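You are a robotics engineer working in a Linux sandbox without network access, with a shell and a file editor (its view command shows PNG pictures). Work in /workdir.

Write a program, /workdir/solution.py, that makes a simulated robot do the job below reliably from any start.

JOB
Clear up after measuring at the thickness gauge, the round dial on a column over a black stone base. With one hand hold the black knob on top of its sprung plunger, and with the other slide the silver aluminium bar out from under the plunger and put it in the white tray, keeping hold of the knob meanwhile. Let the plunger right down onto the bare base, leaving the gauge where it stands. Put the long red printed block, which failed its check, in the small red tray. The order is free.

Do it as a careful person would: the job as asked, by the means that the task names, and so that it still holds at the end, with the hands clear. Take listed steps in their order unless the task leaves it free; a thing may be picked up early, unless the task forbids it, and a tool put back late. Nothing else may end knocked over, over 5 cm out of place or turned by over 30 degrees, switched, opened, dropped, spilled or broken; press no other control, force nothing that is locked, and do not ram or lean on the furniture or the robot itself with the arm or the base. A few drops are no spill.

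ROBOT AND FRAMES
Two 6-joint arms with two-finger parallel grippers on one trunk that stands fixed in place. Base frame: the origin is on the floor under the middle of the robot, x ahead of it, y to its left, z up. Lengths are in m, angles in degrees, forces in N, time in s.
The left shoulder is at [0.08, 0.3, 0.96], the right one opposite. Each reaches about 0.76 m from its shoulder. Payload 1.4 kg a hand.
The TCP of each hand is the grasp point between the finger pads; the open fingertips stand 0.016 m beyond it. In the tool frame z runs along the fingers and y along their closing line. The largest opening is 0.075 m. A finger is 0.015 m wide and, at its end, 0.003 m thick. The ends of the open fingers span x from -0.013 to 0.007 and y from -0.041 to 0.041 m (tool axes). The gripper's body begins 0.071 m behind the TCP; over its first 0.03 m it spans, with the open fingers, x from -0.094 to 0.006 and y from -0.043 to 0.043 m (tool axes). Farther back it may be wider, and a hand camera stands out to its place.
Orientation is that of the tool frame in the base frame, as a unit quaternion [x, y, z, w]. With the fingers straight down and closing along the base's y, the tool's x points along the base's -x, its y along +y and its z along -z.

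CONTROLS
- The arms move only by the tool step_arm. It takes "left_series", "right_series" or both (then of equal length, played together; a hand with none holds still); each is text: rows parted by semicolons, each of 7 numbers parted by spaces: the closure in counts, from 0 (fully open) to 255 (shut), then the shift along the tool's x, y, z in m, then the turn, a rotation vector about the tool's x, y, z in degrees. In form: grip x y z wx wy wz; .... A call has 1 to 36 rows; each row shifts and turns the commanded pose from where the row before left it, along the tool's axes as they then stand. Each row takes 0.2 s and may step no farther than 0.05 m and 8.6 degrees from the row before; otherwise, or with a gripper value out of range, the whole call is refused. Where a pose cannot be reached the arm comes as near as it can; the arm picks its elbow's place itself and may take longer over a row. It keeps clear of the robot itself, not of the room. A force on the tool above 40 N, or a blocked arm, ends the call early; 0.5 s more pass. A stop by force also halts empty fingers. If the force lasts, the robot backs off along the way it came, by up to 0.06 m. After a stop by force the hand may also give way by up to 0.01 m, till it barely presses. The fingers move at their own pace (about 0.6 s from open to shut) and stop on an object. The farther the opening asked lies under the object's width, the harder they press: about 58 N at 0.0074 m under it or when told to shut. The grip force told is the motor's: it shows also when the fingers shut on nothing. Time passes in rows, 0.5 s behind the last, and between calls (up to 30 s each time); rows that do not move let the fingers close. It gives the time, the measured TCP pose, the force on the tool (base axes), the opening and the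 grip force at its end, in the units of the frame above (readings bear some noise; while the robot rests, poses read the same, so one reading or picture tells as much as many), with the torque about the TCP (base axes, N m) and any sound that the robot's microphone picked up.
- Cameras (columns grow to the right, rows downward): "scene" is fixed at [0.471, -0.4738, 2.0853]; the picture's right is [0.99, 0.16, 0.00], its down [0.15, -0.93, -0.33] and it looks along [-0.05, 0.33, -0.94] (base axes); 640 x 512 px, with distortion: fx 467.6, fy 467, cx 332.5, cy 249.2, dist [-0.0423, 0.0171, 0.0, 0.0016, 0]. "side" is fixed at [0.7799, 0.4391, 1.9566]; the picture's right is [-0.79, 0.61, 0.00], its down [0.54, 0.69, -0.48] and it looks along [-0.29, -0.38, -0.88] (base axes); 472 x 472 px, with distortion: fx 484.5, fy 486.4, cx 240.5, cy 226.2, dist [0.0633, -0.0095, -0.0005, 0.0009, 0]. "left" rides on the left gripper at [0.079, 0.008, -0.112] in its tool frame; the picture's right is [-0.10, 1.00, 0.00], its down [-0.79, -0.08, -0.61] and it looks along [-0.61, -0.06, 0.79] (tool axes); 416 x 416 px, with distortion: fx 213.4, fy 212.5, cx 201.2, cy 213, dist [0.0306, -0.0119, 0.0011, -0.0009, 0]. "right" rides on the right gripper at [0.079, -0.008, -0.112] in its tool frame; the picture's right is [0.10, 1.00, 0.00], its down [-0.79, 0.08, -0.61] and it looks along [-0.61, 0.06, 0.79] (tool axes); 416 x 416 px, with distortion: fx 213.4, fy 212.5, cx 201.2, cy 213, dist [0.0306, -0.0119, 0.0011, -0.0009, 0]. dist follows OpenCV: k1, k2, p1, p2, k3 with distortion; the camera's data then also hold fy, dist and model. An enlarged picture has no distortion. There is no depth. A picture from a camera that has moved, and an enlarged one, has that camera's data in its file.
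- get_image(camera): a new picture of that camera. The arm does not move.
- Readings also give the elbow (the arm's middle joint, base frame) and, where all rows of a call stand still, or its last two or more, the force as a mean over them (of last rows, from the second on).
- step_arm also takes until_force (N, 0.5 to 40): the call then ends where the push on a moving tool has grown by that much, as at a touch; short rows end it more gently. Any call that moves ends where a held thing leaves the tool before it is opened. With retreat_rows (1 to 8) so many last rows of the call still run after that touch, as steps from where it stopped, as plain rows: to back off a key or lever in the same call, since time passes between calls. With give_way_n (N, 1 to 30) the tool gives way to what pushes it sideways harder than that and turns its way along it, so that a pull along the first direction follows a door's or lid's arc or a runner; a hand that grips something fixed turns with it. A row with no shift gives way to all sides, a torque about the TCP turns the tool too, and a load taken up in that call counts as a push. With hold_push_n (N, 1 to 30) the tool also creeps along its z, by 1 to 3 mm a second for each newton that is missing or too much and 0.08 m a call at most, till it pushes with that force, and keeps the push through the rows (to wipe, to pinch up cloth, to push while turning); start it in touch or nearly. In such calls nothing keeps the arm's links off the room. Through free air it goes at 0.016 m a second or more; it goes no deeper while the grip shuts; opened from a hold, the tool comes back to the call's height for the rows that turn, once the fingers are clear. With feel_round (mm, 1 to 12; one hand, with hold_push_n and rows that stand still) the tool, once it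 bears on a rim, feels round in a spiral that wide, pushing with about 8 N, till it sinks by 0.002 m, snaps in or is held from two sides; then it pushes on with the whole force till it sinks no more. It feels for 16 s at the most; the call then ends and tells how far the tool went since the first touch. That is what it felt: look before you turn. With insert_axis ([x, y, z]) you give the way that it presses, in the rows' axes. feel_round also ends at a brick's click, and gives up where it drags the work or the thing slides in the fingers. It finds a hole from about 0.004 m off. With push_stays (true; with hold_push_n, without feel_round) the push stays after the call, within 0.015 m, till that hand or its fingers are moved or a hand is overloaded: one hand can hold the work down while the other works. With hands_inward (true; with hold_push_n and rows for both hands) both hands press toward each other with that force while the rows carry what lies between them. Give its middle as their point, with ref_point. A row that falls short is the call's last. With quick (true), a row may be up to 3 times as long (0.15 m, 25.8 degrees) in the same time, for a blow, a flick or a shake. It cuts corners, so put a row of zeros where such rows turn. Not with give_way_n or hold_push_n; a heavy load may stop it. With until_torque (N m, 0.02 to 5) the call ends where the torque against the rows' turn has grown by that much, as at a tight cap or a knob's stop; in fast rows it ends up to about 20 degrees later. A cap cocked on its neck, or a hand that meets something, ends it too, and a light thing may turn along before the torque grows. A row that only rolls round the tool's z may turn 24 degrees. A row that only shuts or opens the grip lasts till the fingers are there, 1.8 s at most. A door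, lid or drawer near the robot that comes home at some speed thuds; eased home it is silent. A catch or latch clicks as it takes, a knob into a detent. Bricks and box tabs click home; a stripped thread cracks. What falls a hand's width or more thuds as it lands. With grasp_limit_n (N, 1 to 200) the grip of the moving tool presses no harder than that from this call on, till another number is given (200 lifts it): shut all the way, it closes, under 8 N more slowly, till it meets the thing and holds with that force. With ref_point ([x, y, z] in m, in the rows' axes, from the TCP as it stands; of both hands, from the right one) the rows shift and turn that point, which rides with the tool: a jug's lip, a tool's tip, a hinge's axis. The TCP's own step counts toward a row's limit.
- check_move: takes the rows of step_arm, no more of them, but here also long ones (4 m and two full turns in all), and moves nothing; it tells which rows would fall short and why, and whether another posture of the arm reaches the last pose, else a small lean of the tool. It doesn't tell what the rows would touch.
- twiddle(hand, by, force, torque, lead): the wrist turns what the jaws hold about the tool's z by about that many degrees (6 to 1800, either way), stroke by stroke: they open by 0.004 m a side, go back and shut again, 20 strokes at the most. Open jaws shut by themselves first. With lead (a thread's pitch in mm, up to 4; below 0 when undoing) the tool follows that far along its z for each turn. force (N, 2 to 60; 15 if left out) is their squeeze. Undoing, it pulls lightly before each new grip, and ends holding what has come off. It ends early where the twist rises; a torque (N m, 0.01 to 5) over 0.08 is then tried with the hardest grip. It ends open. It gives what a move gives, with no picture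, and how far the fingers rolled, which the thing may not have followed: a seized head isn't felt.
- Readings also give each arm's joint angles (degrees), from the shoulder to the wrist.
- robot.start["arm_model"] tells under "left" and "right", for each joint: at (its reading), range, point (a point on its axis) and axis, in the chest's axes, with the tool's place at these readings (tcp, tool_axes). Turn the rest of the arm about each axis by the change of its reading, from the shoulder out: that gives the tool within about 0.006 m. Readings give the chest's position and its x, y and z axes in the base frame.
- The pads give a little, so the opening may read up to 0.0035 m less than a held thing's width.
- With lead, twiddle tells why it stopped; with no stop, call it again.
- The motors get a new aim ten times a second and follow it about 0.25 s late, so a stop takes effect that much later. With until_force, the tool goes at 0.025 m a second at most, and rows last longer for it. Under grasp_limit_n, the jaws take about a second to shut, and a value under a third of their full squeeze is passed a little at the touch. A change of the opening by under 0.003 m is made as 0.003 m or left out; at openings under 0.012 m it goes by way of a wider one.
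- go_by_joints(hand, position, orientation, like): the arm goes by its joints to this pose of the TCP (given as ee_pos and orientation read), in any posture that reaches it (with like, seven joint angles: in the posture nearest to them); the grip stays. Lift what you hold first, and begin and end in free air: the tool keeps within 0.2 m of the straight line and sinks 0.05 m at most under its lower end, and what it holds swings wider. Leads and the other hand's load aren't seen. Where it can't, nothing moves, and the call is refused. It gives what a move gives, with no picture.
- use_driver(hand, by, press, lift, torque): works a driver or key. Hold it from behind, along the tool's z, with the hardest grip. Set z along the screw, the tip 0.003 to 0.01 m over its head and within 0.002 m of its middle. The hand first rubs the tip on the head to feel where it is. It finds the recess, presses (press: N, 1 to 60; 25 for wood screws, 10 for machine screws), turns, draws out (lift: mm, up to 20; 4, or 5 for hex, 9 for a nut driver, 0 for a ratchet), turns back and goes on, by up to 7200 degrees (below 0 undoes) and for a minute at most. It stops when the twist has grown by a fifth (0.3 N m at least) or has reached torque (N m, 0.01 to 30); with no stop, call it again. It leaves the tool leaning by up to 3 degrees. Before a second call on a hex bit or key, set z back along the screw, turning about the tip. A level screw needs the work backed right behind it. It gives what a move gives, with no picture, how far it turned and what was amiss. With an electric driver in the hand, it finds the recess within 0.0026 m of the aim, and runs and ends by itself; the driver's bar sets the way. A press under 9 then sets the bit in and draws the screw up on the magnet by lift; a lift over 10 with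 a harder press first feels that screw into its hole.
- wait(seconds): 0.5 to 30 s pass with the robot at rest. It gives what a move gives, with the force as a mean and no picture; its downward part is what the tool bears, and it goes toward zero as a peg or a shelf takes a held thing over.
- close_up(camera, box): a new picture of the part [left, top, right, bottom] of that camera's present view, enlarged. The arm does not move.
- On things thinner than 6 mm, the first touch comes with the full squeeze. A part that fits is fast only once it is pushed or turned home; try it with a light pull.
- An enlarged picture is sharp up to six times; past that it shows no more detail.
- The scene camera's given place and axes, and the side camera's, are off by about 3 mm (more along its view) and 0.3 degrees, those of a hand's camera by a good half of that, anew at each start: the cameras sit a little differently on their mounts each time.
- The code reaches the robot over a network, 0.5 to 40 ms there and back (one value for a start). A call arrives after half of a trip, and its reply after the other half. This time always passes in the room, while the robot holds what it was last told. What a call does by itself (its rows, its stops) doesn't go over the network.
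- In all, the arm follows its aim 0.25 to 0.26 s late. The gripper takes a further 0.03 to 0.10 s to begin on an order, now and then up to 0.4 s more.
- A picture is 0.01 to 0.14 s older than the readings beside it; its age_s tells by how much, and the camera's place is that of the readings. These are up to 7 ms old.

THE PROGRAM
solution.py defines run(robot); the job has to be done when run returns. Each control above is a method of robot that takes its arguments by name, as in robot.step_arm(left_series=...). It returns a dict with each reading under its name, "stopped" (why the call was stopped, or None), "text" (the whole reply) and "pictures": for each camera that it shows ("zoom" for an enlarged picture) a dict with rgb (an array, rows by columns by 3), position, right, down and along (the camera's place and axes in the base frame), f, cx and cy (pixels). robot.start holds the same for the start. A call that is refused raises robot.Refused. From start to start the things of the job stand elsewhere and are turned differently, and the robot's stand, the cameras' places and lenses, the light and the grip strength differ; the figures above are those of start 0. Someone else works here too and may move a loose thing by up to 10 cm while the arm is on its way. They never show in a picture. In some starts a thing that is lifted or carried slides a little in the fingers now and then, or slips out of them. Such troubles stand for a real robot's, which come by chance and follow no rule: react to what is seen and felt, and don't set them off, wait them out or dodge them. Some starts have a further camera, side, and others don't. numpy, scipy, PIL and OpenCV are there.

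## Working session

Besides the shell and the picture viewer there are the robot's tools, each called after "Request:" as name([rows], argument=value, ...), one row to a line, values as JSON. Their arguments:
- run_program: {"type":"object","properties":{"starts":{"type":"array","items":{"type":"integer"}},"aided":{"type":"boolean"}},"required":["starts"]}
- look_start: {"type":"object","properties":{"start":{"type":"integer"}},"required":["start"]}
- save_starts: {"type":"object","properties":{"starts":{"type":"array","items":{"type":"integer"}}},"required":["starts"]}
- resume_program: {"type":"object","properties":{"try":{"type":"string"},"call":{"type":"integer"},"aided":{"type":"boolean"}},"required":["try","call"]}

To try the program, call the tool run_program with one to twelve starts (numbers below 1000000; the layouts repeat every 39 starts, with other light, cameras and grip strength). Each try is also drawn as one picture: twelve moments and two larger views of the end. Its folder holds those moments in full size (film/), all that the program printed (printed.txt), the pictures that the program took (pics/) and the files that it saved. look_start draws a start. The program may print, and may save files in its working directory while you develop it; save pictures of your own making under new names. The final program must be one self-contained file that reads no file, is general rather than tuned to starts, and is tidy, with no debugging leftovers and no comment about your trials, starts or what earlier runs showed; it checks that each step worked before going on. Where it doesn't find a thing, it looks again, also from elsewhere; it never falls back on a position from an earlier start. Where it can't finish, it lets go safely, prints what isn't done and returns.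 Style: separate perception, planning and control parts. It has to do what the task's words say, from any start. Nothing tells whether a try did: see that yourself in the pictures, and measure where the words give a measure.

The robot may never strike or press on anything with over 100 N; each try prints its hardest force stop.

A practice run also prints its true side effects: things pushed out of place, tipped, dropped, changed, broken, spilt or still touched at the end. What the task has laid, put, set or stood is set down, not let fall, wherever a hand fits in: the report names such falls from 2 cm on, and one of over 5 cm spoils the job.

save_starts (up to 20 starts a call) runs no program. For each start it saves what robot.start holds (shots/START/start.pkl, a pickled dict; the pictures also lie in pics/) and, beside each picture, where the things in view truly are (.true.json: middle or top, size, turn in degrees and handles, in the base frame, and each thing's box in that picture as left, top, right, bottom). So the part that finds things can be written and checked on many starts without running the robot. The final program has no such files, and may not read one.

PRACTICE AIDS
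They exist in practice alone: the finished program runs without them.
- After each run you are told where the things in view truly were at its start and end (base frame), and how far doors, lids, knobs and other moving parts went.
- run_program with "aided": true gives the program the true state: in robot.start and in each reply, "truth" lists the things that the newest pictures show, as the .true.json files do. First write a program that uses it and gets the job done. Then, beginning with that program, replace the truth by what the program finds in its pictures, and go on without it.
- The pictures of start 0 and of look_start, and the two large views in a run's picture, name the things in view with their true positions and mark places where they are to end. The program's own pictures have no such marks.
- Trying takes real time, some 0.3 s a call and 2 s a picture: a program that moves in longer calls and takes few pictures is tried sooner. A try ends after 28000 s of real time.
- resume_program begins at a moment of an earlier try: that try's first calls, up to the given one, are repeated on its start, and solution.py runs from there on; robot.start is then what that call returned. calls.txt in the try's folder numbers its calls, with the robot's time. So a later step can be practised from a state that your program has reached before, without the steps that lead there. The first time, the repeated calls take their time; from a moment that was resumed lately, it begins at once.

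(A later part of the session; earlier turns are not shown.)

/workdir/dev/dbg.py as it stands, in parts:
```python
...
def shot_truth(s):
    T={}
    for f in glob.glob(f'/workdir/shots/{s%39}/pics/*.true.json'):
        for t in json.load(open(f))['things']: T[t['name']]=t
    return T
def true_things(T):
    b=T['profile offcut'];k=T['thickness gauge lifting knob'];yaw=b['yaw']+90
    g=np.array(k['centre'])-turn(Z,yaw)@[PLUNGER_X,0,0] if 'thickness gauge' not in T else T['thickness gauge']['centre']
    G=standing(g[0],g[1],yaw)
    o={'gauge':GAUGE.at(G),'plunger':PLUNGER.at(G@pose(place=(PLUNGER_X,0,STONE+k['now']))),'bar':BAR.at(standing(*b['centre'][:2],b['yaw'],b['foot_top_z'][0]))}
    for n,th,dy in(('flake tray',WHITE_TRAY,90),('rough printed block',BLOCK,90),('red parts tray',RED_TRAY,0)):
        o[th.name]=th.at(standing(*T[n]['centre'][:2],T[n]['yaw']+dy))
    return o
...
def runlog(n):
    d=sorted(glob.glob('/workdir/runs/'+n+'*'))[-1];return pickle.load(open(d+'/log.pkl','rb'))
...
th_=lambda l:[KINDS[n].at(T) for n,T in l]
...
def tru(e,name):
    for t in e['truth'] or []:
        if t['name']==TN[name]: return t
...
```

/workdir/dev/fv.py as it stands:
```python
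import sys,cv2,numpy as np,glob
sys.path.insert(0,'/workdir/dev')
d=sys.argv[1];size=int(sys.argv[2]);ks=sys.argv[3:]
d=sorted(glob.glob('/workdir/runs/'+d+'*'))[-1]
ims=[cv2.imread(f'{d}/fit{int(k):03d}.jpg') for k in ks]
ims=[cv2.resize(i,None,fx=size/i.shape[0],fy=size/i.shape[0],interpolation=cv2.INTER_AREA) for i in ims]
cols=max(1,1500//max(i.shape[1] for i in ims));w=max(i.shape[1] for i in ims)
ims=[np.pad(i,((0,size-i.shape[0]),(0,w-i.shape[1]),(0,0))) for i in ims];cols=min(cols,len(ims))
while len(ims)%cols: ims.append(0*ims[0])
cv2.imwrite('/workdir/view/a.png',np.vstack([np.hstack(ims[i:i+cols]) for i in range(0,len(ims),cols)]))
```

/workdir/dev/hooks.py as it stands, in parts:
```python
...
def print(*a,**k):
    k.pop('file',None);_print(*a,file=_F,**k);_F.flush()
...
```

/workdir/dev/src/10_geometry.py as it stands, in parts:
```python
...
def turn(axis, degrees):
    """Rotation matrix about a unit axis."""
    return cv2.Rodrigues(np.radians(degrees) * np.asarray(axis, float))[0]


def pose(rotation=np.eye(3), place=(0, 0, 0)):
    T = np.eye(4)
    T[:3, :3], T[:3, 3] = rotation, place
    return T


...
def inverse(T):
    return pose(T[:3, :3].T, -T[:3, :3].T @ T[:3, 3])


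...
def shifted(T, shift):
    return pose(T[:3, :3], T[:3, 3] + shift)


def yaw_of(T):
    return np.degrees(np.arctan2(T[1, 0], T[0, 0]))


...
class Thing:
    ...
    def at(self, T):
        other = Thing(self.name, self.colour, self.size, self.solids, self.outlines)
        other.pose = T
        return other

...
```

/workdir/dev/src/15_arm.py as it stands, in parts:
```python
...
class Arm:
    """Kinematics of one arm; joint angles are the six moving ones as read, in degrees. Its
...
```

```bash
cd /workdir/runs; sed -n '/ lay r/,$p' 010_start8/log.txt | awk '$1<135' | cut -c1-190
```

```text
  31.4 lay r red tray
  36.9   look#10 r red tray 1 [0.67 0.85] [291 102] corr [4.6 6.3 0.3] [-1.2 -2.2  0.3] own [ 0.1  0.4 -0.4  0.3  0.1  0.2  0.1 -0.6  0.2]
  36.9 align r red tray
  40.4    creep r 3 len 15 off [1.3 0.7 0.9] F [-3.6, 0.1, -0.5]
  40.4   look#11 r red tray 1 [0.7  0.86] [315 117] corr [-0.1  1.1 -0.2] [ 0.1 -0.2  0. ] own [-0.1 -0.2  0.1 -0.1  0.  -0.2  0.  -0.1 -0. ]
  46.2    settle r 3 [-3.8  3.9 -9.6] -> [-4.1  1.6 -8.1] 2.7
  46.2    creep r 6 len 19 off [0.3 2.5 5.7 4.6 5.1 4.5] F [3.4, -0.1, 5.0]
  46.2 SETBACK the block did not go down into the red tray
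  46.2 recover r 
  46.2 withdraw r 
  48.4 put r block,red tray
  48.4 locate r red tray
  48.4   examine#12 scene red tray 0.00 [ 0.591 -0.38   0.873] -69 [0.]
  48.4   examine#13 scene red tray 0.11 [0.948 0.176 0.873] 88 [0.31]
  48.4   examine#14 scene red tray 0.13 [ 0.778 -0.4    0.873] -90 [0.26]
  48.4   examine#15 scene red tray 0.12 [0.939 0.17  0.873] -60 [0.2]
  48.4   examine#16 scene red tray 0.05 [ 0.743 -0.4    0.873] -29 [0.09]
  48.4   examine#17 scene red tray 0.06 [0.87  0.172 0.873] -90 [0.28]
  48.4   examine#18 scene red tray 0.04 [0.878 0.217 0.873] -28 [0.09]
  48.4   examine#19 scene red tray 0.05 [0.763 0.7   0.873] -91 [0.29]
  48.4   examine#20 side red tray 0.62 [ 0.58  -0.371  0.873] -69 [0.8]
  48.4 lay r red tray
  53.9   look#21 r red tray 1 [0.66 0.86] [244 132] corr [-3.1  1.2 -2.2] [ 0.2  0.7 -0. ] own [-0.1  0.4  0.1  0.  -0.1  0.1  1.5 -0.8  0.5]
  53.9 align r red tray
  56.1    creep r 2 len 11 off [1.1 2. ] F [-4.3, 0.0, -3.6]
  57.9    settle r 2 [-1.1 -1.1 -1.7] -> [ 0.8 -0.3  1.4] 0.7
  57.9   look#22 r red tray 1 [0.67 0.88] [292 129] corr [-0.3  3.1  1.5] [-0.  -0.3  0.2] own [ 0.1 -0.3 -0.2 -0.2  0.  -0.1  0.3 -0.5 -0.1]
  64.7    settle r 7 [ 2.1 -4.8 -0.5] -> [ 0.3 -0.   0.5] 0.3
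  64.7   look#23 r red tray 1 [0.67 0.82] [330 130] corr [-0.5 -0.2  0.3] [-0.  -0.2  0. ] own [-0.1  0.2  0.1  0.2  0.   0.   0.4  0.1 -0.1]
  70.8    settle r 3 [-3.8  5.5 -8.6] -> [-1.9  0.8 -8.2] 2.7
  70.8    creep r 6 len 18 off [1.  2.2 6.6 2.9 2.6 2.3] F [1.4, -0.5, 4.8]
  70.8 SETBACK the block did not go down into the red tray
  70.8 recover r 
  70.8 withdraw r 
  73.1 put r block,red tray
  73.1 locate r red tray
  73.1   examine#24 scene red tray 0.00 [ 0.587 -0.377  0.873] -68 [0.79]
  73.1   examine#25 scene red tray 0.11 [0.948 0.176 0.873] 88 [0.33]
  73.1   examine#26 scene red tray 0.13 [ 0.778 -0.4    0.873] -90 [0.25]
  73.1   examine#27 scene red tray 0.08 [0.885 0.15  0.873] -59 [0.12]
  73.1   examine#28 scene red tray 0.13 [ 0.778 -0.4    0.873] 90 [0.26]
  73.1   examine#29 scene red tray 0.04 [0.878 0.217 0.873] -29 [0.09]
  73.1   examine#30 scene red tray 0.06 [0.87  0.172 0.873] -90 [0.28]
  73.1   examine#31 scene red tray 0.05 [0.763 0.7   0.873] -91 [0.29]
  73.1   examine#32 side red tray 0.72 [ 0.583 -0.378  0.873] -69 [0.72]
  73.1 lay r red tray
  78.3   look#33 r red tray 1 [0.68 0.88] [301 138] corr [-0.9 -1.4 -2. ] [-0.3  0.5 -0.2] own [-0.1 -0.   0.3 -0.2 -0.1  0.1 -0.3  0.7  1. ]
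  78.3 align r red tray
  79.7    creep r 1 len 7 off [0.3] F [-0.8, -0.1, -1.1]
  85.4    settle r 6 [0.9 0.6 1.8] -> [-0.5  0.6  1.5] 0.9
  85.4   look#34 r red tray 1 [0.64 0.88] [317 131] corr [-0.   0.   0.9] [-0.3  0.  -0.1] own [ 0.1  0.1  0.   0.   0.   0.1 -0.  -0.1  0.1]
  88.5    creep r 3 len 18 off [1.3 0.6 0.9] F [-0.8, 1.6, -0.7]
  88.5 let_go r 
  94.2    creep r 5 len 30 off [0.8 0.  0.5 0.8 0.6] F [-5.2, -0.3, -2.1]
  94.2 sees_inside r block,red tray
  94.2   look#35 r red tray,block 0 [0.15 0.22] [568 286] corr [0. 0. 0.] [0. 0. 0.] own [-0.5  1.3 -1.6  0.1  0.4 -0.5 -1.1  1.7 -0.6]
  94.2 SETBACK the red tray is not where it was
  94.2 recover r 
  94.2 withdraw r 
  94.2 put r block,red tray
  94.2 locate r red tray
  94.2   examine#36 scene red tray 0.00 [ 0.582 -0.376  0.873] -67 [0.]
  94.2   examine#37 scene red tray 0.12 [0.949 0.176 0.873] 89 [0.34]
  94.2   examine#38 scene red tray 0.13 [ 0.778 -0.4    0.873] -90 [0.25]
  94.2   examine#39 scene red tray 0.09 [0.887 0.152 0.873] -59 [0.12]
  94.2   examine#40 scene red tray 0.13 [ 0.778 -0.4    0.873] 90 [0.26]
  94.2   examine#41 scene red tray 0.06 [0.87  0.172 0.873] -90 [0.28]
  94.2   examine#42 scene red tray 0.05 [0.763 0.7   0.873] -91 [0.29]
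  94.2   examine#43 scene red tray 0.04 [0.877 0.216 0.873] -34 [0.08]
  94.2   examine#44 side red tray 0.56 [ 0.579 -0.371  0.873] -68 [0.56]
  94.2 locate r block
  94.2   examine#45 scene block 0.00 [ 0.581 -0.376  0.876] -68 [0.]
  94.2   examine#46 scene block 0.14 [ 0.783 -0.412  0.872] -90 [0.27]
  94.2   examine#47 scene block 0.07 [0.939 0.18  0.872] 69 [0.2]
  94.2   examine#48 scene block 0.09 [0.938 0.178 0.872] 75 [0.25]
  94.2   examine#49 scene block 0.16 [0.896 0.146 0.872] -46 [0.16]
  94.2   examine#50 scene block 0.15 [ 0.783 -0.406  0.872] 89 [0.29]
  94.2   examine#51 scene block 0.07 [0.752 0.72  0.872] -90 [0.38]
  94.2   examine#52 scene block 0.00 [0.757 0.626 0.872] -90 [0.41]
  94.2   examine#53 side block 0.72 [ 0.579 -0.37   0.876] -67 [0.72]
  94.2 pick r block,red tray
 103.1 view r block
 104.5   look#54 r block 1 [0.5] [322] corr [-7.5 -1.7 -2.6] [0.2 1.5 0.3] own [ 1.9  0.6 -2. ]
 114.5   look#55 r block 1 [0.93] [132] corr [-10.5  -1.    1. ] [-0.2  0.9  1.8] own [ 0.6  0.1 -1.2]
 114.5 align r block
 117.4    creep r 3 len 16 off [1.9 0.9 0.7] F [-10.6, -2.6, -0.6]
 117.4   look#56 r block 1 [0.9] [193] corr [-1.   0.4 -1.7] [-0.2 -0.4  0.3] own [ 0.1  0.  -0.1]
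 124.9    settle r 4 [-0.5  1.3 -8.8] -> [-0.3  1.  -7.2] 3.6
 124.9    creep r 8 len 22 off [1.7 0.9 0.9 1.6 1.3 1.4 1.1 1.3] F [-0.6, 0.5, 6.2]
 124.9 SETBACK the fingers did not come down beside the block
 124.9 recover r 
 124.9 withdraw r 
 127.3 hold_knob r 
 128.4 view r gauge,plunger,bar
 134.8   look#57 r gauge,plunger,bar 3 [0.65 0.71 0.67] [362  93 200] corr [19.9 -2.3  6.5] [ 2.7 -1.5 -1.9] own [ 0.1  0.  -0.1 -0.2 -1.3  0.3 -0.1]
```

View /workdir/runs/010_start8/film.png

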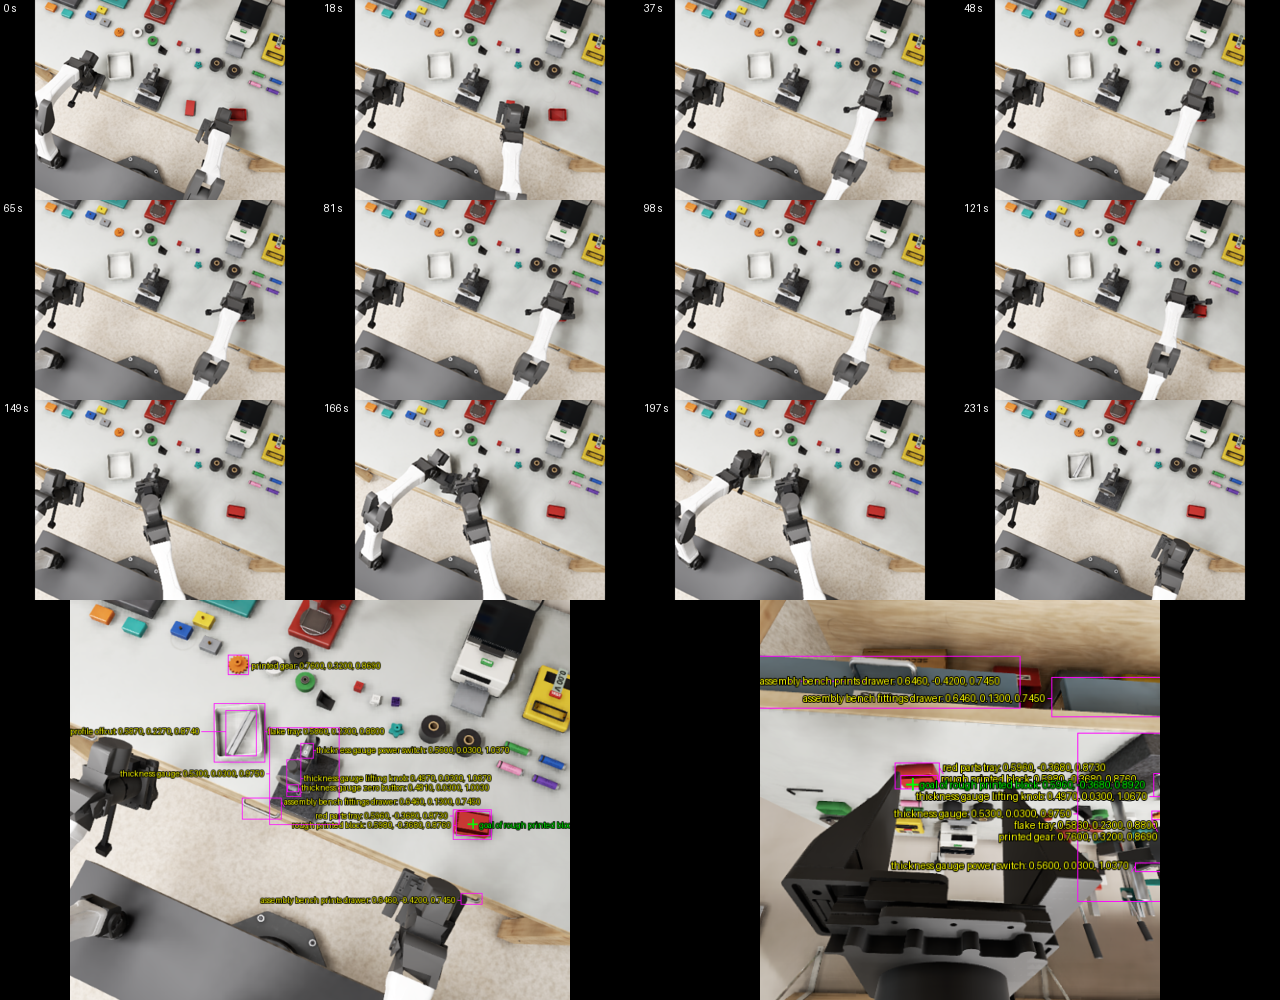

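```bash
cd /workdir/dev; export OMP_NUM_THREADS=1 OPENBLAS_NUM_THREADS=1; cat > v3.py <<'EOF'
from dbg import *
for r in sys.argv[1:]:
  L=runlog(r)
  for k,e in enumerate(L['fits']):
    if e['cam'] in('left','right') and len(e['end'])==2 and 'tray' in e['end'][0][0]:
        a,b=th_(e['end']);ta,tb=tru(e,a.name),tru(e,b.name);R=a.pose[:3,:3]
        if not(ta and tb): continue
        Rt=turn(Z,ta['yaw']+(90 if a.name[0]=='w' else 0))
        if Rt[:,0]@R[:,0]<0: Rt=Rt@turn(Z,180)
        est=(b.middle-a.middle)@R;tr=(np.array(tb['centre'])-ta['centre'])@Rt
        v=(a.middle-e['eye'])@R;dy=(yaw_of(inverse(a.pose)@b.pose)+45)%90-45
        print(r[-3:],k,a.name[0],np.round(1000*est,1),'true',np.round(1000*tr,1),'err',np.round(1000*(est-tr),1),'yaw %.1f %.0f'%(dy,(tb['yaw']-ta['yaw']+45)%90-45),'tilt',tb['tilt'],ta['tilt'],'view',np.round(1000*v),np.round(e['support'],2))
EOF
python v3.py 010_start8 010_start0 010_start3 010_start12; python fv.py 010_start8 480 11 23 35
```

```text
rt8 10 r [-8.6  7.5 44.9] true [-7.2  9.2 43. ] err [-1.4 -1.7  1.9] yaw 0.0 1 tilt 1 0 view [148.   2. -87.] [0.67 0.85]
rt8 11 r [-0.7  0.6 35.5] true [ 1.7  1.5 34. ] err [-2.3 -0.9  1.5] yaw 0.0 0 tilt 1 0 view [139.   7. -79.] [0.7  0.86]
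rt8 21 r [-7.8 -8.1 30. ] true [-8.6 -8.5 30. ] err [0.8 0.4 0. ] yaw -0.9 0 tilt 3 0 view [146.  13. -80.] [0.66 0.86]
rt8 22 r [-5.3  0.  35. ] true [-4.1  0.5 33. ] err [-1.2 -0.5  2. ] yaw 0.6 1 tilt 1 0 view [143.   9. -81.] [0.67 0.88]
rt8 23 r [ 0.5 -1.  34.4] true [ 3.2 -0.1 33. ] err [-2.7 -0.9  1.4] yaw 0.2 0 tilt 0 0 view [138.   9. -79.] [0.67 0.82]
rt8 33 r [ 1.6 -3.6 28.3] true [-0.2 -3.2 29. ] err [ 1.8 -0.4 -0.7] yaw -1.3 -1 tilt 2 0 view [138.   7. -76.] [0.68 0.88]
rt8 34 r [ 0.5  0.4 33.5] true [-0.9  0.4 34. ] err [ 1.5 -0.  -0.5] yaw -0.2 0 tilt 2 0 view [139.   7. -81.] [0.64 0.88]
rt8 35 r [-5.4 -1.  -3.8] true [-2.2 -0.2  3. ] err [-3.2 -0.8 -6.8] yaw -1.6 0 tilt 0 0 view [133.   8. -90.] [0.15 0.22]
rt8 69 w [ 4.8 -9.3 43.6] true [ 6.3 -9.2 45. ] err [-1.6 -0.  -1.4] yaw -29.7 -29 tilt 1 0 view [125. -74. -70.] [0.49 0.55]
rt8 70 w [-2.  -1.1 37.2] true [-1.5 -2.6 38. ] err [-0.5  1.6 -0.8] yaw -29.3 -29 tilt 1 0 view [132. -82. -66.] [0.48 0.66]
rt8 71 w [-1.3 -1.3 -4.5] true [-0.6 -3.1 -6. ] err [-0.8  1.8  1.5] yaw -30.8 -30 tilt 0 0 view [130. -87. -53.] [0.62 0.63]
rt0 19 r [-6.2 -9.4 37. ] true [ -9.3 -10.3  39. ] err [ 3.2  0.9 -2. ] yaw 1.8 0 tilt 1 0 view [142.  22. -99.] [0.71 0.85]
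rt0 20 r [ 1.3 -1.9 33.8] true [-1.1 -2.8 35. ] err [ 2.4  0.9 -1.2] yaw -1.4 -1 tilt 1 0 view [136.   8. -92.] [0.64 0.8 ]
rt0 21 r [-0.  -0.7 34.6] true [-2.6 -1.2 35. ] err [ 2.6  0.5 -0.4] yaw -1.0 -1 tilt 0 0 view [137.   8. -93.] [0.63 0.78]
rt0 22 r [2.  1.2 2.9] true [0.3 0.9 3. ] err [ 1.6  0.2 -0.1] yaw -3.3 -3 tilt 0 0 view [ 139.   16. -104.] [0.68 0.87]
rt0 34 w [-12.8  -1.   57.4] true [-12.6  -3.4  50. ] err [-0.2  2.3  7.4] yaw -34.2 -36 tilt 6 0 view [137. -96. -92.] [0.58 0.67]
rt0 35 w [ 0.   1.7 43.3] true [ 1.2 -0.7 38. ] err [-1.2  2.4  5.3] yaw -32.2 -34 tilt 9 0 view [126. -93. -87.] [0.5  0.69]
rt0 36 w [ -0.6 -11.8  -3.5] true [ 8.2 -2.7 -6. ] err [-8.8 -9.1  2.5] yaw -36.7 -38 tilt 0 0 view [128. -89. -65.] [0.51 0.47]
rt3 18 r [ 5.7  1.6 45.3] true [ 5.3  2.5 45. ] err [ 0.4 -0.9  0.3] yaw 3.8 4 tilt 2 0 view [  13. -145.  -67.] [0.77 0.96]
rt3 19 r [ 0.2 -0.4 29.3] true [ 0.1  1.  32. ] err [ 0.1 -1.4 -2.7] yaw 3.4 3 tilt 1 0 view [  16. -143.  -59.] [0.75 0.93]
rt3 20 r [ 0.  -2.5 32.6] true [ 0.  0. 35.] err [ 0.  -2.5 -2.4] yaw 3.0 2 tilt 6 0 view [  15. -144.  -46.] [0.76 0.91]
rt3 21 r [-0.7  1.6 39.4] true [-0.7  3.1 39. ] err [ 0.  -1.5  0.4] yaw 3.0 3 tilt 6 0 view [  17. -147.  -49.] [0.75 0.95]
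rt3 22 r [ 0.2  0.6 31.8] true [ 0.3  3.  35. ] err [-0.1 -2.3 -3.2] yaw 3.4 3 tilt 1 0 view [  16. -144.  -63.] [0.74 0.93]
rt3 23 r [-0.8 -2.7 32.5] true [-1.   0.1 35. ] err [ 0.2 -2.8 -2.5] yaw 3.0 2 tilt 7 0 view [  16. -144.  -44.] [0.76 0.91]
rt3 24 r [-1.4  0.8 36.8] true [-1.7  3.2 38. ] err [ 0.3 -2.4 -1.2] yaw 2.8 2 tilt 7 0 view [  17. -146.  -47.] [0.77 0.95]
rt3 26 r [-0.4  2.  42.1] true [-0.7  3.1 42. ] err [ 0.3 -1.1  0.1] yaw 3.1 3 tilt 1 0 view [  17. -146.  -65.] [0.74 0.96]
rt3 27 r [ 0.5 -1.7 29.6] true [ 0.  0. 32.] err [ 0.5 -1.7 -2.4] yaw 3.1 3 tilt 1 0 view [  16. -142.  -59.] [0.72 0.92]
rt3 28 r [-0.5  0.1 34.7] true [-0.8  2.1 37. ] err [ 0.3 -2.  -2.3] yaw 3.5 3 tilt 5 0 view [  17. -146.  -48.] [0.73 0.9 ]
rt3 29 r [-0.4 -1.5  3.2] true [-0.1 -1.   3. ] err [-0.2 -0.5  0.2] yaw 2.7 2 tilt 0 0 view [  12. -147.  -56.] [0.76 0.8 ]
t12 10 r [-1.7  6.9 41.5] true [-2.7  6.8 42. ] err [ 1.   0.1 -0.5] yaw 0.1 1 tilt 1 0 view [141.   4. -99.] [0.62 0.84]
t12 11 r [-0.6 -1.  34.7] true [-1.9 -1.2 35. ] err [ 1.3  0.2 -0.3] yaw 0.1 0 tilt 1 0 view [139.  10. -95.] [0.74 0.8 ]
t12 12 r [-2.6  0.4  2.4] true [0.9 1.1 3. ] err [-3.5 -0.7 -0.6] yaw 0.2 0 tilt 0 0 view [ 135.    8. -104.] [0.75 0.85]
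t12 30 w [-3.5 -8.1 50.5] true [-4.  -9.4 50. ] err [0.6 1.2 0.5] yaw -38.4 -37 tilt 5 0 view [124. -98. -81.] [0.52 0.48]
t12 31 w [ 1.9 -1.  45. ] true [ 1.5 -2.4 44. ] err [0.3 1.4 1. ] yaw -36.5 -35 tilt 3 0 view [ 123. -101.  -68.] [0.53 0.19]
t12 32 w [-3.6 -3.5 -7.6] true [-0.6 -2.9 -6. ] err [-3.  -0.6 -1.6] yaw -33.0 -32 tilt 0 0 view [128. -98. -53.] [0.68 0.66]
```

View /workdir/view/a.png

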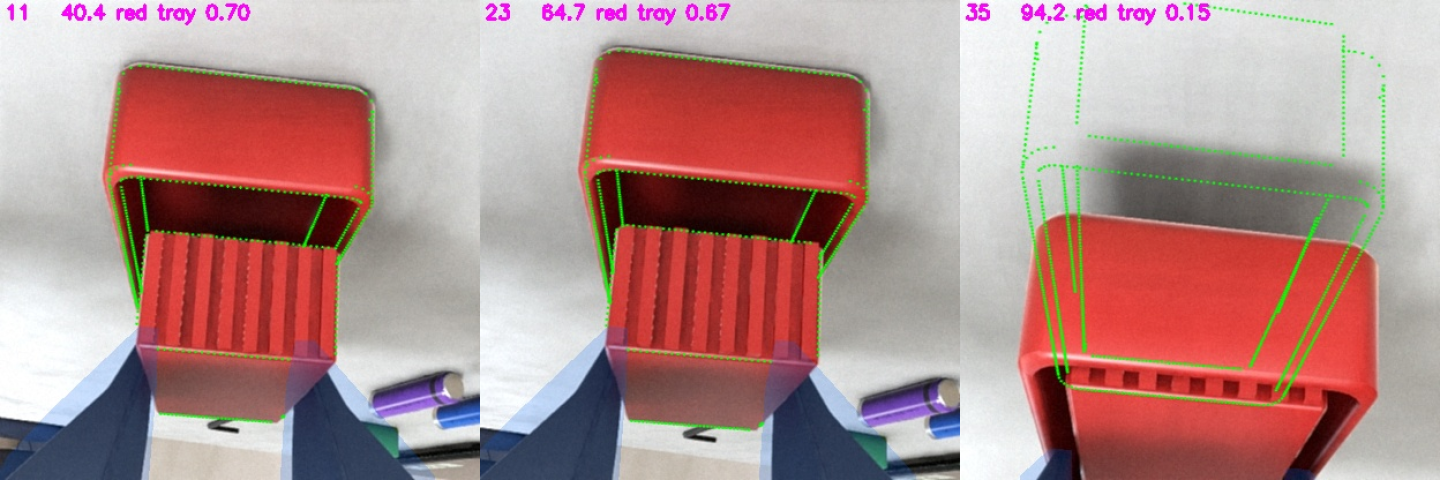

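```bash
cd /workdir/dev; export OMP_NUM_THREADS=1 OPENBLAS_NUM_THREADS=1; python - <<'EOF'
from dbg import *
L=runlog('010_start8')
for k in(34,35,44,53,54): e=L['fits'][k];print(k,[(tru(e,n) or {}).get('centre') for n in('red tray','block')],e['hands']['right'][3])
for r,ks in(('010_start0',range(1,19)),('010_start3',range(1,18))):
  L=runlog(r);last=None
  for k in ks:
    e=L['fits'][k];v=[[(tru(e,n) or {}).get(f) for f in('centre','yaw')] for n in('red tray','block')]
    if v!=last: print(r,k,e['t'],e['cam'],v)
    last=v
EOF
cd ../runs; awk '$1>4.5 && $1<32' 010_start0/log.txt | cut -c1-150|grep -v 'scene.* 0\.[0-2]'; echo; awk '$1>4.5 && $1<74' 010_start3/log.txt | cut -c1-150|grep -v 'scene.* 0\.[0-2]'
```

```text
34 [[0.584, -0.379, 0.873], [0.584, -0.378, 0.907]] 0.0391
35 [[0.584, -0.38, 0.901], [0.583, -0.378, 0.904]] 0.0449
44 [[0.584, -0.38, 0.901], [0.583, -0.379, 0.905]] 0.0449
53 [[0.584, -0.38, 0.901], [0.583, -0.379, 0.905]] 0.0449
54 [[0.602, -0.373, 0.873], [0.605, -0.373, 0.876]] 0.0748
010_start0 1 4.3 scene [[[0.586, -0.488, 0.873], 111.0], [[0.493, -0.326, 0.872], -7.0]]
010_start0 6 19.9 right [[[0.586, -0.488, 0.873], 111.0], [[0.496, -0.378, 0.872], -5.0]]
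010_start3 1 4.3 scene [[[0.532, -0.374, 0.873], 4.0], [[0.674, -0.244, 0.872], -173.0]]
010_start3 7 18.5 right [[[0.573, -0.41, 0.873], 5.0], [[0.674, -0.244, 0.872], -173.0]]
010_start3 8 18.5 right [[[0.577, -0.414, 0.873], 5.0], [[0.674, -0.244, 0.872], -173.0]]
010_start3 9 18.5 scene [[[0.593, -0.429, 0.873], 6.0], [[0.674, -0.244, 0.872], -173.0]]
010_start3 17 44.6 scene [[[0.593, -0.429, 0.873], 6.0], [[0.67, -0.244, 0.916], -172.0]]
  16.5 view r block
  19.9   mount right 0.78 [ 1.8 -2.7  0.5]
  19.9   look#7 r block 0 [0.34] [285] corr [0. 0. 0.] [0. 0. 0.] own [-0.1 -0.2  0.4]
  19.9 SETBACK the block is not where it was
  19.9 recover r 
  19.9 withdraw r 
  19.9 put r block,red tray
  19.9 locate r red tray
  19.9   examine#8 scene red tray 0.67 [ 0.581 -0.482  0.873] -69 [0.67]
  19.9 locate r block
  19.9   examine#15 side block 0.69 [ 0.501 -0.376  0.872] 84 [0.69]
  19.9 pick r block,red tray
  25.1 view r block
  31.7   look#16 r block 1 [0.84] [258] corr [1.5 6.5 6.2] [-3.6  0.8  1.7] own [-0.1 -0.3 -0. ]

  16.4 view r block
  18.5   mount right 0.80 [-0.5  0.4  1.6]
  18.5   look#8 r block 0 [0.37] [160] corr [0. 0. 0.] [0. 0. 0.] own [ 0.5 -0.5 -0.2]
  18.5 SETBACK the block is not where it was
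  18.5 recover r 
  18.5 withdraw r 
  18.5 put r block,red tray
  18.5 locate r red tray
  18.5   examine#10 scene red tray 0.67 [ 0.588 -0.431  0.873] 6 [0.67]
  18.5 locate r block
  18.5   examine#12 scene block 0.74 [ 0.669 -0.244  0.872] -83 [0.74]
  18.5 pick r block,red tray
  23.3 view r block
  25.5   look#13 r block 1 [0.88] [185] corr [-7.5 -1.  -0.3] [-1.3 -0.  -0.3] own [ 0.4 -0.   0.1]
  30.3   look#14 r block 1 [0.87] [266] corr [ 0.3  1.1 -0.8] [-0.1  0.  -0.3] own [-0.1 -0.1  0.1]
  30.3 align r block
  31.5    settle r 1 [-0.5 -2.1 -3.9] -> [-0.1 -0.3 -0.3] 0.6
  31.5   look#15 r block 1 [0.85] [294] corr [-0.   1.8  0.3] [-0.  -0.   0.1] own [ 0.  -0.3 -0. ]
  35.4    settle r 4 [-0.  -2.3 -0.5] -> [0.4 0.5 0.6] 0.7
  35.4   look#16 r block 1 [0.86] [299] corr [-0.1  0.8 -0.5] [0.  0.1 0.1] own [-0.1 -0.3 -0. ]
  39.4    settle r 1 [-0.3  1.6 -1. ] -> [ 1.  -0.2  1.9] 0.9
  39.4    creep r 4 len 21 off [1.9 1.2 1.6 1.1] F [1.2, 0.1, 1.2]
  39.4 take r block
  40.7    grip r (40,) 69.2 38.1
  42.5 lay r red tray
  42.5 SETBACK the right arm does not reach that far
  42.5 recover r 
  42.5 withdraw r 
  44.6 put r block,red tray
  44.6 locate r red tray
  44.6   examine#17 scene red tray 0.70 [ 0.589 -0.429  0.873] 6 [0.7]
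  44.6 lay r red tray
  50.6   look#18 r red tray 1 [0.77 0.96] [350 155] corr [2.9 2.4 0.7] [-0.8 -0.9  0.5] own [ 0.4  0.3  0.4  0.1 -0.1  0.1 -0.1 -0.2 -0.2]
  50.6 align r red tray
  52.9    creep r 2 len 12 off [1.3 1.3] F [3.5, 0.3, 1.0]
  52.9   look#19 r red tray 1 [0.75 0.93] [238 184] corr [-0.  -0.3 -0.5] [ 0.3 -0.1  0.1] own [ 0.2 -0.   0.6 -0.2  1.  -0.1  0.   0.1 -0.1]
  55.4    creep r 2 len 5 off [1.1 0.7] F [13.3, 1.8, 0.2]
  55.4   look#20 r red tray 1 [0.76 0.91] [283 181] corr [-0.4 -2.3 -0.8] [ 0.1  0.1 -0.1] own [ 0.   0.2  0.1 -0.1  0.  -0.  -0.   0.3 -0. ]
  60.5    settle r 5 [-0.2  2.7  1.8] -> [ 0.9  0.3 -1.4] 0.9
  60.5   look#21 r red tray 1 [0.75 0.95] [361 185] corr [0.2 0.4 1.3] [-0.5 -0.1  0. ] own [ 0.  -0.  -0.6  0.1 -1.   0.  -0.  -0.3 -0. ]
  62.9    creep r 2 len 5 off [0.9 3. ] F [6.2, 1.1, -0.1]
  66.6    settle r 4 [0.5 1.  5.1] -> [0.2 0.3 0.1] 0.4
  66.6   look#22 r red tray 1 [0.74 0.93] [301 182] corr [ 0.2  1.6 -0.2] [ 0.8 -0.1  0.1] own [ 0.   0.   0.6 -0.2  1.  -0.1  0.  -0.  -0. ]
  69.8    creep r 3 len 2 off [2.9 5.  3. ] F [8.9, 0.7, 0.4]
  70.8    settle r 1 [-0.2 -0.4  3.5] -> [ 0.2 -0.2  1.4] 0.6
  70.8   look#23 r red tray 1 [0.76 0.91] [282 176] corr [-0.5 -2.5 -0.6] [-0.1  0.2 -0.2] own [-0.   0.1  0.  -0.1 -0.  -0.  -0.   0.2  0.1]
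  72.2    settle r 1 [0.5 2.7 2.1] -> [ 1.  -0.2  0.1] 0.9
  72.2   look#24 r red tray 1 [0.77 0.95] [364 184] corr [-0.1 -0.6 -0.4] [ 0.4 -0.  -0. ] own [-0.  -0.2 -0.7  0.2 -0.9  0.1  0.1  0.3 -0. ]
  72.2 SETBACK the right hand does not line up with the red tray
  72.2 recover r 
  72.2 withdraw r 
```

```bash
cd /workdir/dev; export OMP_NUM_THREADS=1 OPENBLAS_NUM_THREADS=1; cat > lay.py <<'EOF'
from dbg import *
L,R=Arm('left'),Arm('right')
def pr(A,t): 
    d=t.pose[:2,3]-A.root[:2];h=np.degrees(np.arctan2(d[1],d[0]));return 'r%.3f h%4.0f m%4.0f'%(np.linalg.norm(d),h,(yaw_of(t.pose)-h+90)%180-90)
for s in range(39):
    o=true_things(shot_truth(s));g=o['gauge'].pose;b=o['bar']
    end=b.at(shifted(b.pose,-0.06*b.pose[:3,0]))
    print('%2d'%s,'G %.3f %6.3f %3.0f'%(*g[:2,3],yaw_of(g)),'|knob R',pr(R,o['plunger'])[:6],'L',pr(L,o['plunger'])[:6],'|end L',pr(L,end),'|W',pr(L,o['white tray']),'|B',pr(R,o['block']),'|T',pr(R,o['red tray']))
EOF
python lay.py; python fv.py 010_start3 480 8 19 21; cp ../view/a.png ../view/b.png; python fv.py 010_start0 480 34 35 36; python -c "
import cv2,numpy as np;cv2.imwrite('../view/a.png',np.vstack([cv2.imread('../view/b.png'),cv2.imread('../view/a.png')]))"
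```

```text
 0 G 0.530 -0.020   0 |knob R r0.519 L r0.542 |end L r0.508 h -29 m -61 |W r0.495 h   1 m  74 |B r0.434 h  -3 m  86 |T r0.559 h -20 m -49
 1 G 0.580  0.030   0 |knob R r0.588 L r0.557 |end L r0.531 h -22 m -68 |W r0.516 h  -1 m  18 |B r0.597 h  20 m -65 |T r0.667 h   2 m -69
 2 G 0.530 -0.020   0 |knob R r0.519 L r0.542 |end L r0.508 h -29 m -61 |W r0.543 h -11 m  -1 |B r0.567 h   3 m  -2 |T r0.564 h -11 m -53
 3 G 0.530 -0.020   0 |knob R r0.519 L r0.542 |end L r0.508 h -29 m -61 |W r0.494 h  -5 m  34 |B r0.617 h   5 m -88 |T r0.478 h  -9 m  13
 4 G 0.580 -0.320   0 |knob R r0.487 L r0.788 |end L r0.738 h -48 m -42 |W r0.783 h -35 m -78 |B r0.631 h -27 m   9 |T r0.696 h -36 m  36
 5 G 0.530  0.080   0 |knob R r0.579 L r0.489 |end L r0.467 h -19 m -71 |W r0.503 h   0 m  63 |B r0.507 h   3 m  87 |T r0.424 h  -3 m  -3
 6 G 0.530  0.080   0 |knob R r0.579 L r0.489 |end L r0.467 h -19 m -71 |W r0.502 h  -3 m  81 |B r0.500 h  26 m  22 |T r0.548 h -10 m  61
 7 G 0.530 -0.370   0 |knob R r0.443 L r0.800 |end L r0.745 h -54 m -36 |W r0.790 h -41 m -52 |B r0.673 h -26 m -28 |T r0.681 h -38 m  54
 8 G 0.530  0.030   0 |knob R r0.548 L r0.514 |end L r0.485 h -24 m -66 |W r0.531 h  -8 m  37 |B r0.489 h  16 m  -0 |T r0.532 h  -9 m -60
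 9 G 0.530  0.030   0 |knob R r0.548 L r0.514 |end L r0.485 h -24 m -66 |W r0.540 h  -6 m  67 |B r0.538 h  10 m  60 |T r0.510 h -19 m  36
10 G 0.537 -0.354 -45 |knob R r0.455 L r0.777 |end L r0.774 h -49 m -86 |W r0.897 h -37 m  22 |B r0.364 h -39 m  55 |T r0.512 h -50 m  34
11 G 0.530  0.030   0 |knob R r0.548 L r0.514 |end L r0.485 h -24 m -66 |W r0.576 h  -9 m  66 |B r0.586 h  21 m -64 |T r0.518 h -11 m -67
12 G 0.530  0.030   0 |knob R r0.548 L r0.514 |end L r0.485 h -24 m -66 |W r0.579 h   5 m   7 |B r0.493 h  10 m  80 |T r0.485 h  -7 m   1
13 G 0.679 -0.424 -45 |knob R r0.604 L r0.920 |end L r0.922 h -45 m -90 |W r0.941 h -35 m  16 |B r0.519 h -48 m  -1 |T r0.665 h -48 m   1
14 G 0.530 -0.020   0 |knob R r0.519 L r0.542 |end L r0.508 h -29 m -61 |W r0.465 h   2 m  13 |B r0.526 h  10 m  -2 |T r0.528 h -19 m   6
15 G 0.530  0.080   0 |knob R r0.579 L r0.489 |end L r0.467 h -19 m -71 |W r0.473 h  10 m -32 |B r0.620 h  20 m -80 |T r0.487 h  -3 m -72
16 G 0.580  0.080   0 |knob R r0.618 L r0.534 |end L r0.514 h -17 m -73 |W r0.506 h  12 m   5 |B r0.528 h  12 m  37 |T r0.645 h   9 m  68
17 G 0.630 -0.370   0 |knob R r0.542 L r0.859 |end L r0.809 h -48 m -42 |W r0.704 h -32 m  41 |B r0.739 h -29 m -38 |T r0.690 h -40 m -23
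18 G 0.530  0.030   0 |knob R r0.548 L r0.514 |end L r0.485 h -24 m -66 |W r0.631 h -10 m -82 |B r0.520 h  16 m -58 |T r0.551 h   4 m -61
19 G 0.530 -0.020   0 |knob R r0.519 L r0.542 |end L r0.508 h -29 m -61 |W r0.526 h  -7 m  13 |B r0.588 h  -5 m  79 |T r0.550 h   6 m   9
20 G 0.530  0.030   0 |knob R r0.548 L r0.514 |end L r0.485 h -24 m -66 |W r0.506 h  10 m  69 |B r0.481 h   7 m  51 |T r0.473 h  -6 m  62
21 G 0.530  0.030   0 |knob R r0.548 L r0.514 |end L r0.485 h -24 m -66 |W r0.506 h  12 m  -5 |B r0.637 h  14 m  -3 |T r0.610 h  -2 m -18
22 G 0.580  0.030   0 |knob R r0.588 L r0.557 |end L r0.531 h -22 m -68 |W r0.620 h   7 m  21 |B r0.521 h  15 m   8 |T r0.594 h -11 m -43
23 G 0.580  0.030   0 |knob R r0.588 L r0.557 |end L r0.531 h -22 m -68 |W r0.585 h   7 m  87 |B r0.595 h   8 m  16 |T r0.645 h  -7 m  -5
24 G 0.580  0.030   0 |knob R r0.588 L r0.557 |end L r0.531 h -22 m -68 |W r0.564 h  -8 m  61 |B r0.561 h  15 m -11 |T r0.613 h -12 m -23
25 G 0.530  0.030   0 |knob R r0.548 L r0.514 |end L r0.485 h -24 m -66 |W r0.484 h   5 m  29 |B r0.448 h  17 m  50 |T r0.582 h   4 m -11
26 G 0.530 -0.020   0 |knob R r0.519 L r0.542 |end L r0.508 h -29 m -61 |W r0.459 h  -2 m  64 |B r0.527 h   9 m -68 |T r0.569 h -10 m  -6
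27 G 0.580  0.030   0 |knob R r0.588 L r0.557 |end L r0.531 h -22 m -68 |W r0.556 h  -1 m  41 |B r0.536 h   8 m   5 |T r0.626 h -12 m -44
28 G 0.530 -0.020   0 |knob R r0.519 L r0.542 |end L r0.508 h -29 m -61 |W r0.519 h   1 m  -9 |B r0.495 h   9 m -85 |T r0.564 h -12 m -84
29 G 0.530  0.080   0 |knob R r0.579 L r0.489 |end L r0.467 h -19 m -71 |W r0.601 h  -5 m  34 |B r0.534 h  17 m -29 |T r0.549 h  -5 m  -3
30 G 0.608 -0.283 -45 |knob R r0.526 L r0.767 |end L r0.774 h -42 m  87 |W r0.819 h -29 m  22 |B r0.518 h -25 m  68 |T r0.410 h -52 m  43
31 G 0.530  0.030   0 |knob R r0.548 L r0.514 |end L r0.485 h -24 m -66 |W r0.484 h   0 m  15 |B r0.424 h  -3 m -73 |T r0.546 h  -1 m  13
32 G 0.580 -0.320   0 |knob R r0.487 L r0.788 |end L r0.738 h -48 m -42 |W r0.647 h -32 m  53 |B r0.538 h -23 m -30 |T r0.718 h -35 m  59
33 G 0.530  0.030   0 |knob R r0.548 L r0.514 |end L r0.485 h -24 m -66 |W r0.566 h  -4 m -25 |B r0.465 h   2 m -59 |T r0.543 h -13 m -53
34 G 0.530 -0.020   0 |knob R r0.519 L r0.542 |end L r0.508 h -29 m -61 |W r0.561 h  -2 m -76 |B r0.564 h  12 m  62 |T r0.563 h  -8 m  68
35 G 0.580  0.080   0 |knob R r0.618 L r0.534 |end L r0.514 h -17 m -73 |W r0.494 h  -8 m -75 |B r0.493 h  11 m -74 |T r0.563 h -12 m -77
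36 G 0.580  0.080   0 |knob R r0.618 L r0.534 |end L r0.514 h -17 m -73 |W r0.629 h  11 m  -8 |B r0.679 h  10 m -40 |T r0.599 h  -1 m -64
37 G 0.530  0.030   0 |knob R r0.548 L r0.514 |end L r0.485 h -24 m -66 |W r0.489 h  11 m  10 |B r0.512 h  16 m -29 |T r0.478 h -19 m  33
38 G 0.580 -0.020   0 |knob R r0.562 L r0.583 |end L r0.552 h -27 m -63 |W r0.605 h  -1 m  12 |B r0.663 h   3 m  47 |T r0.637 h  -6 m -14
```

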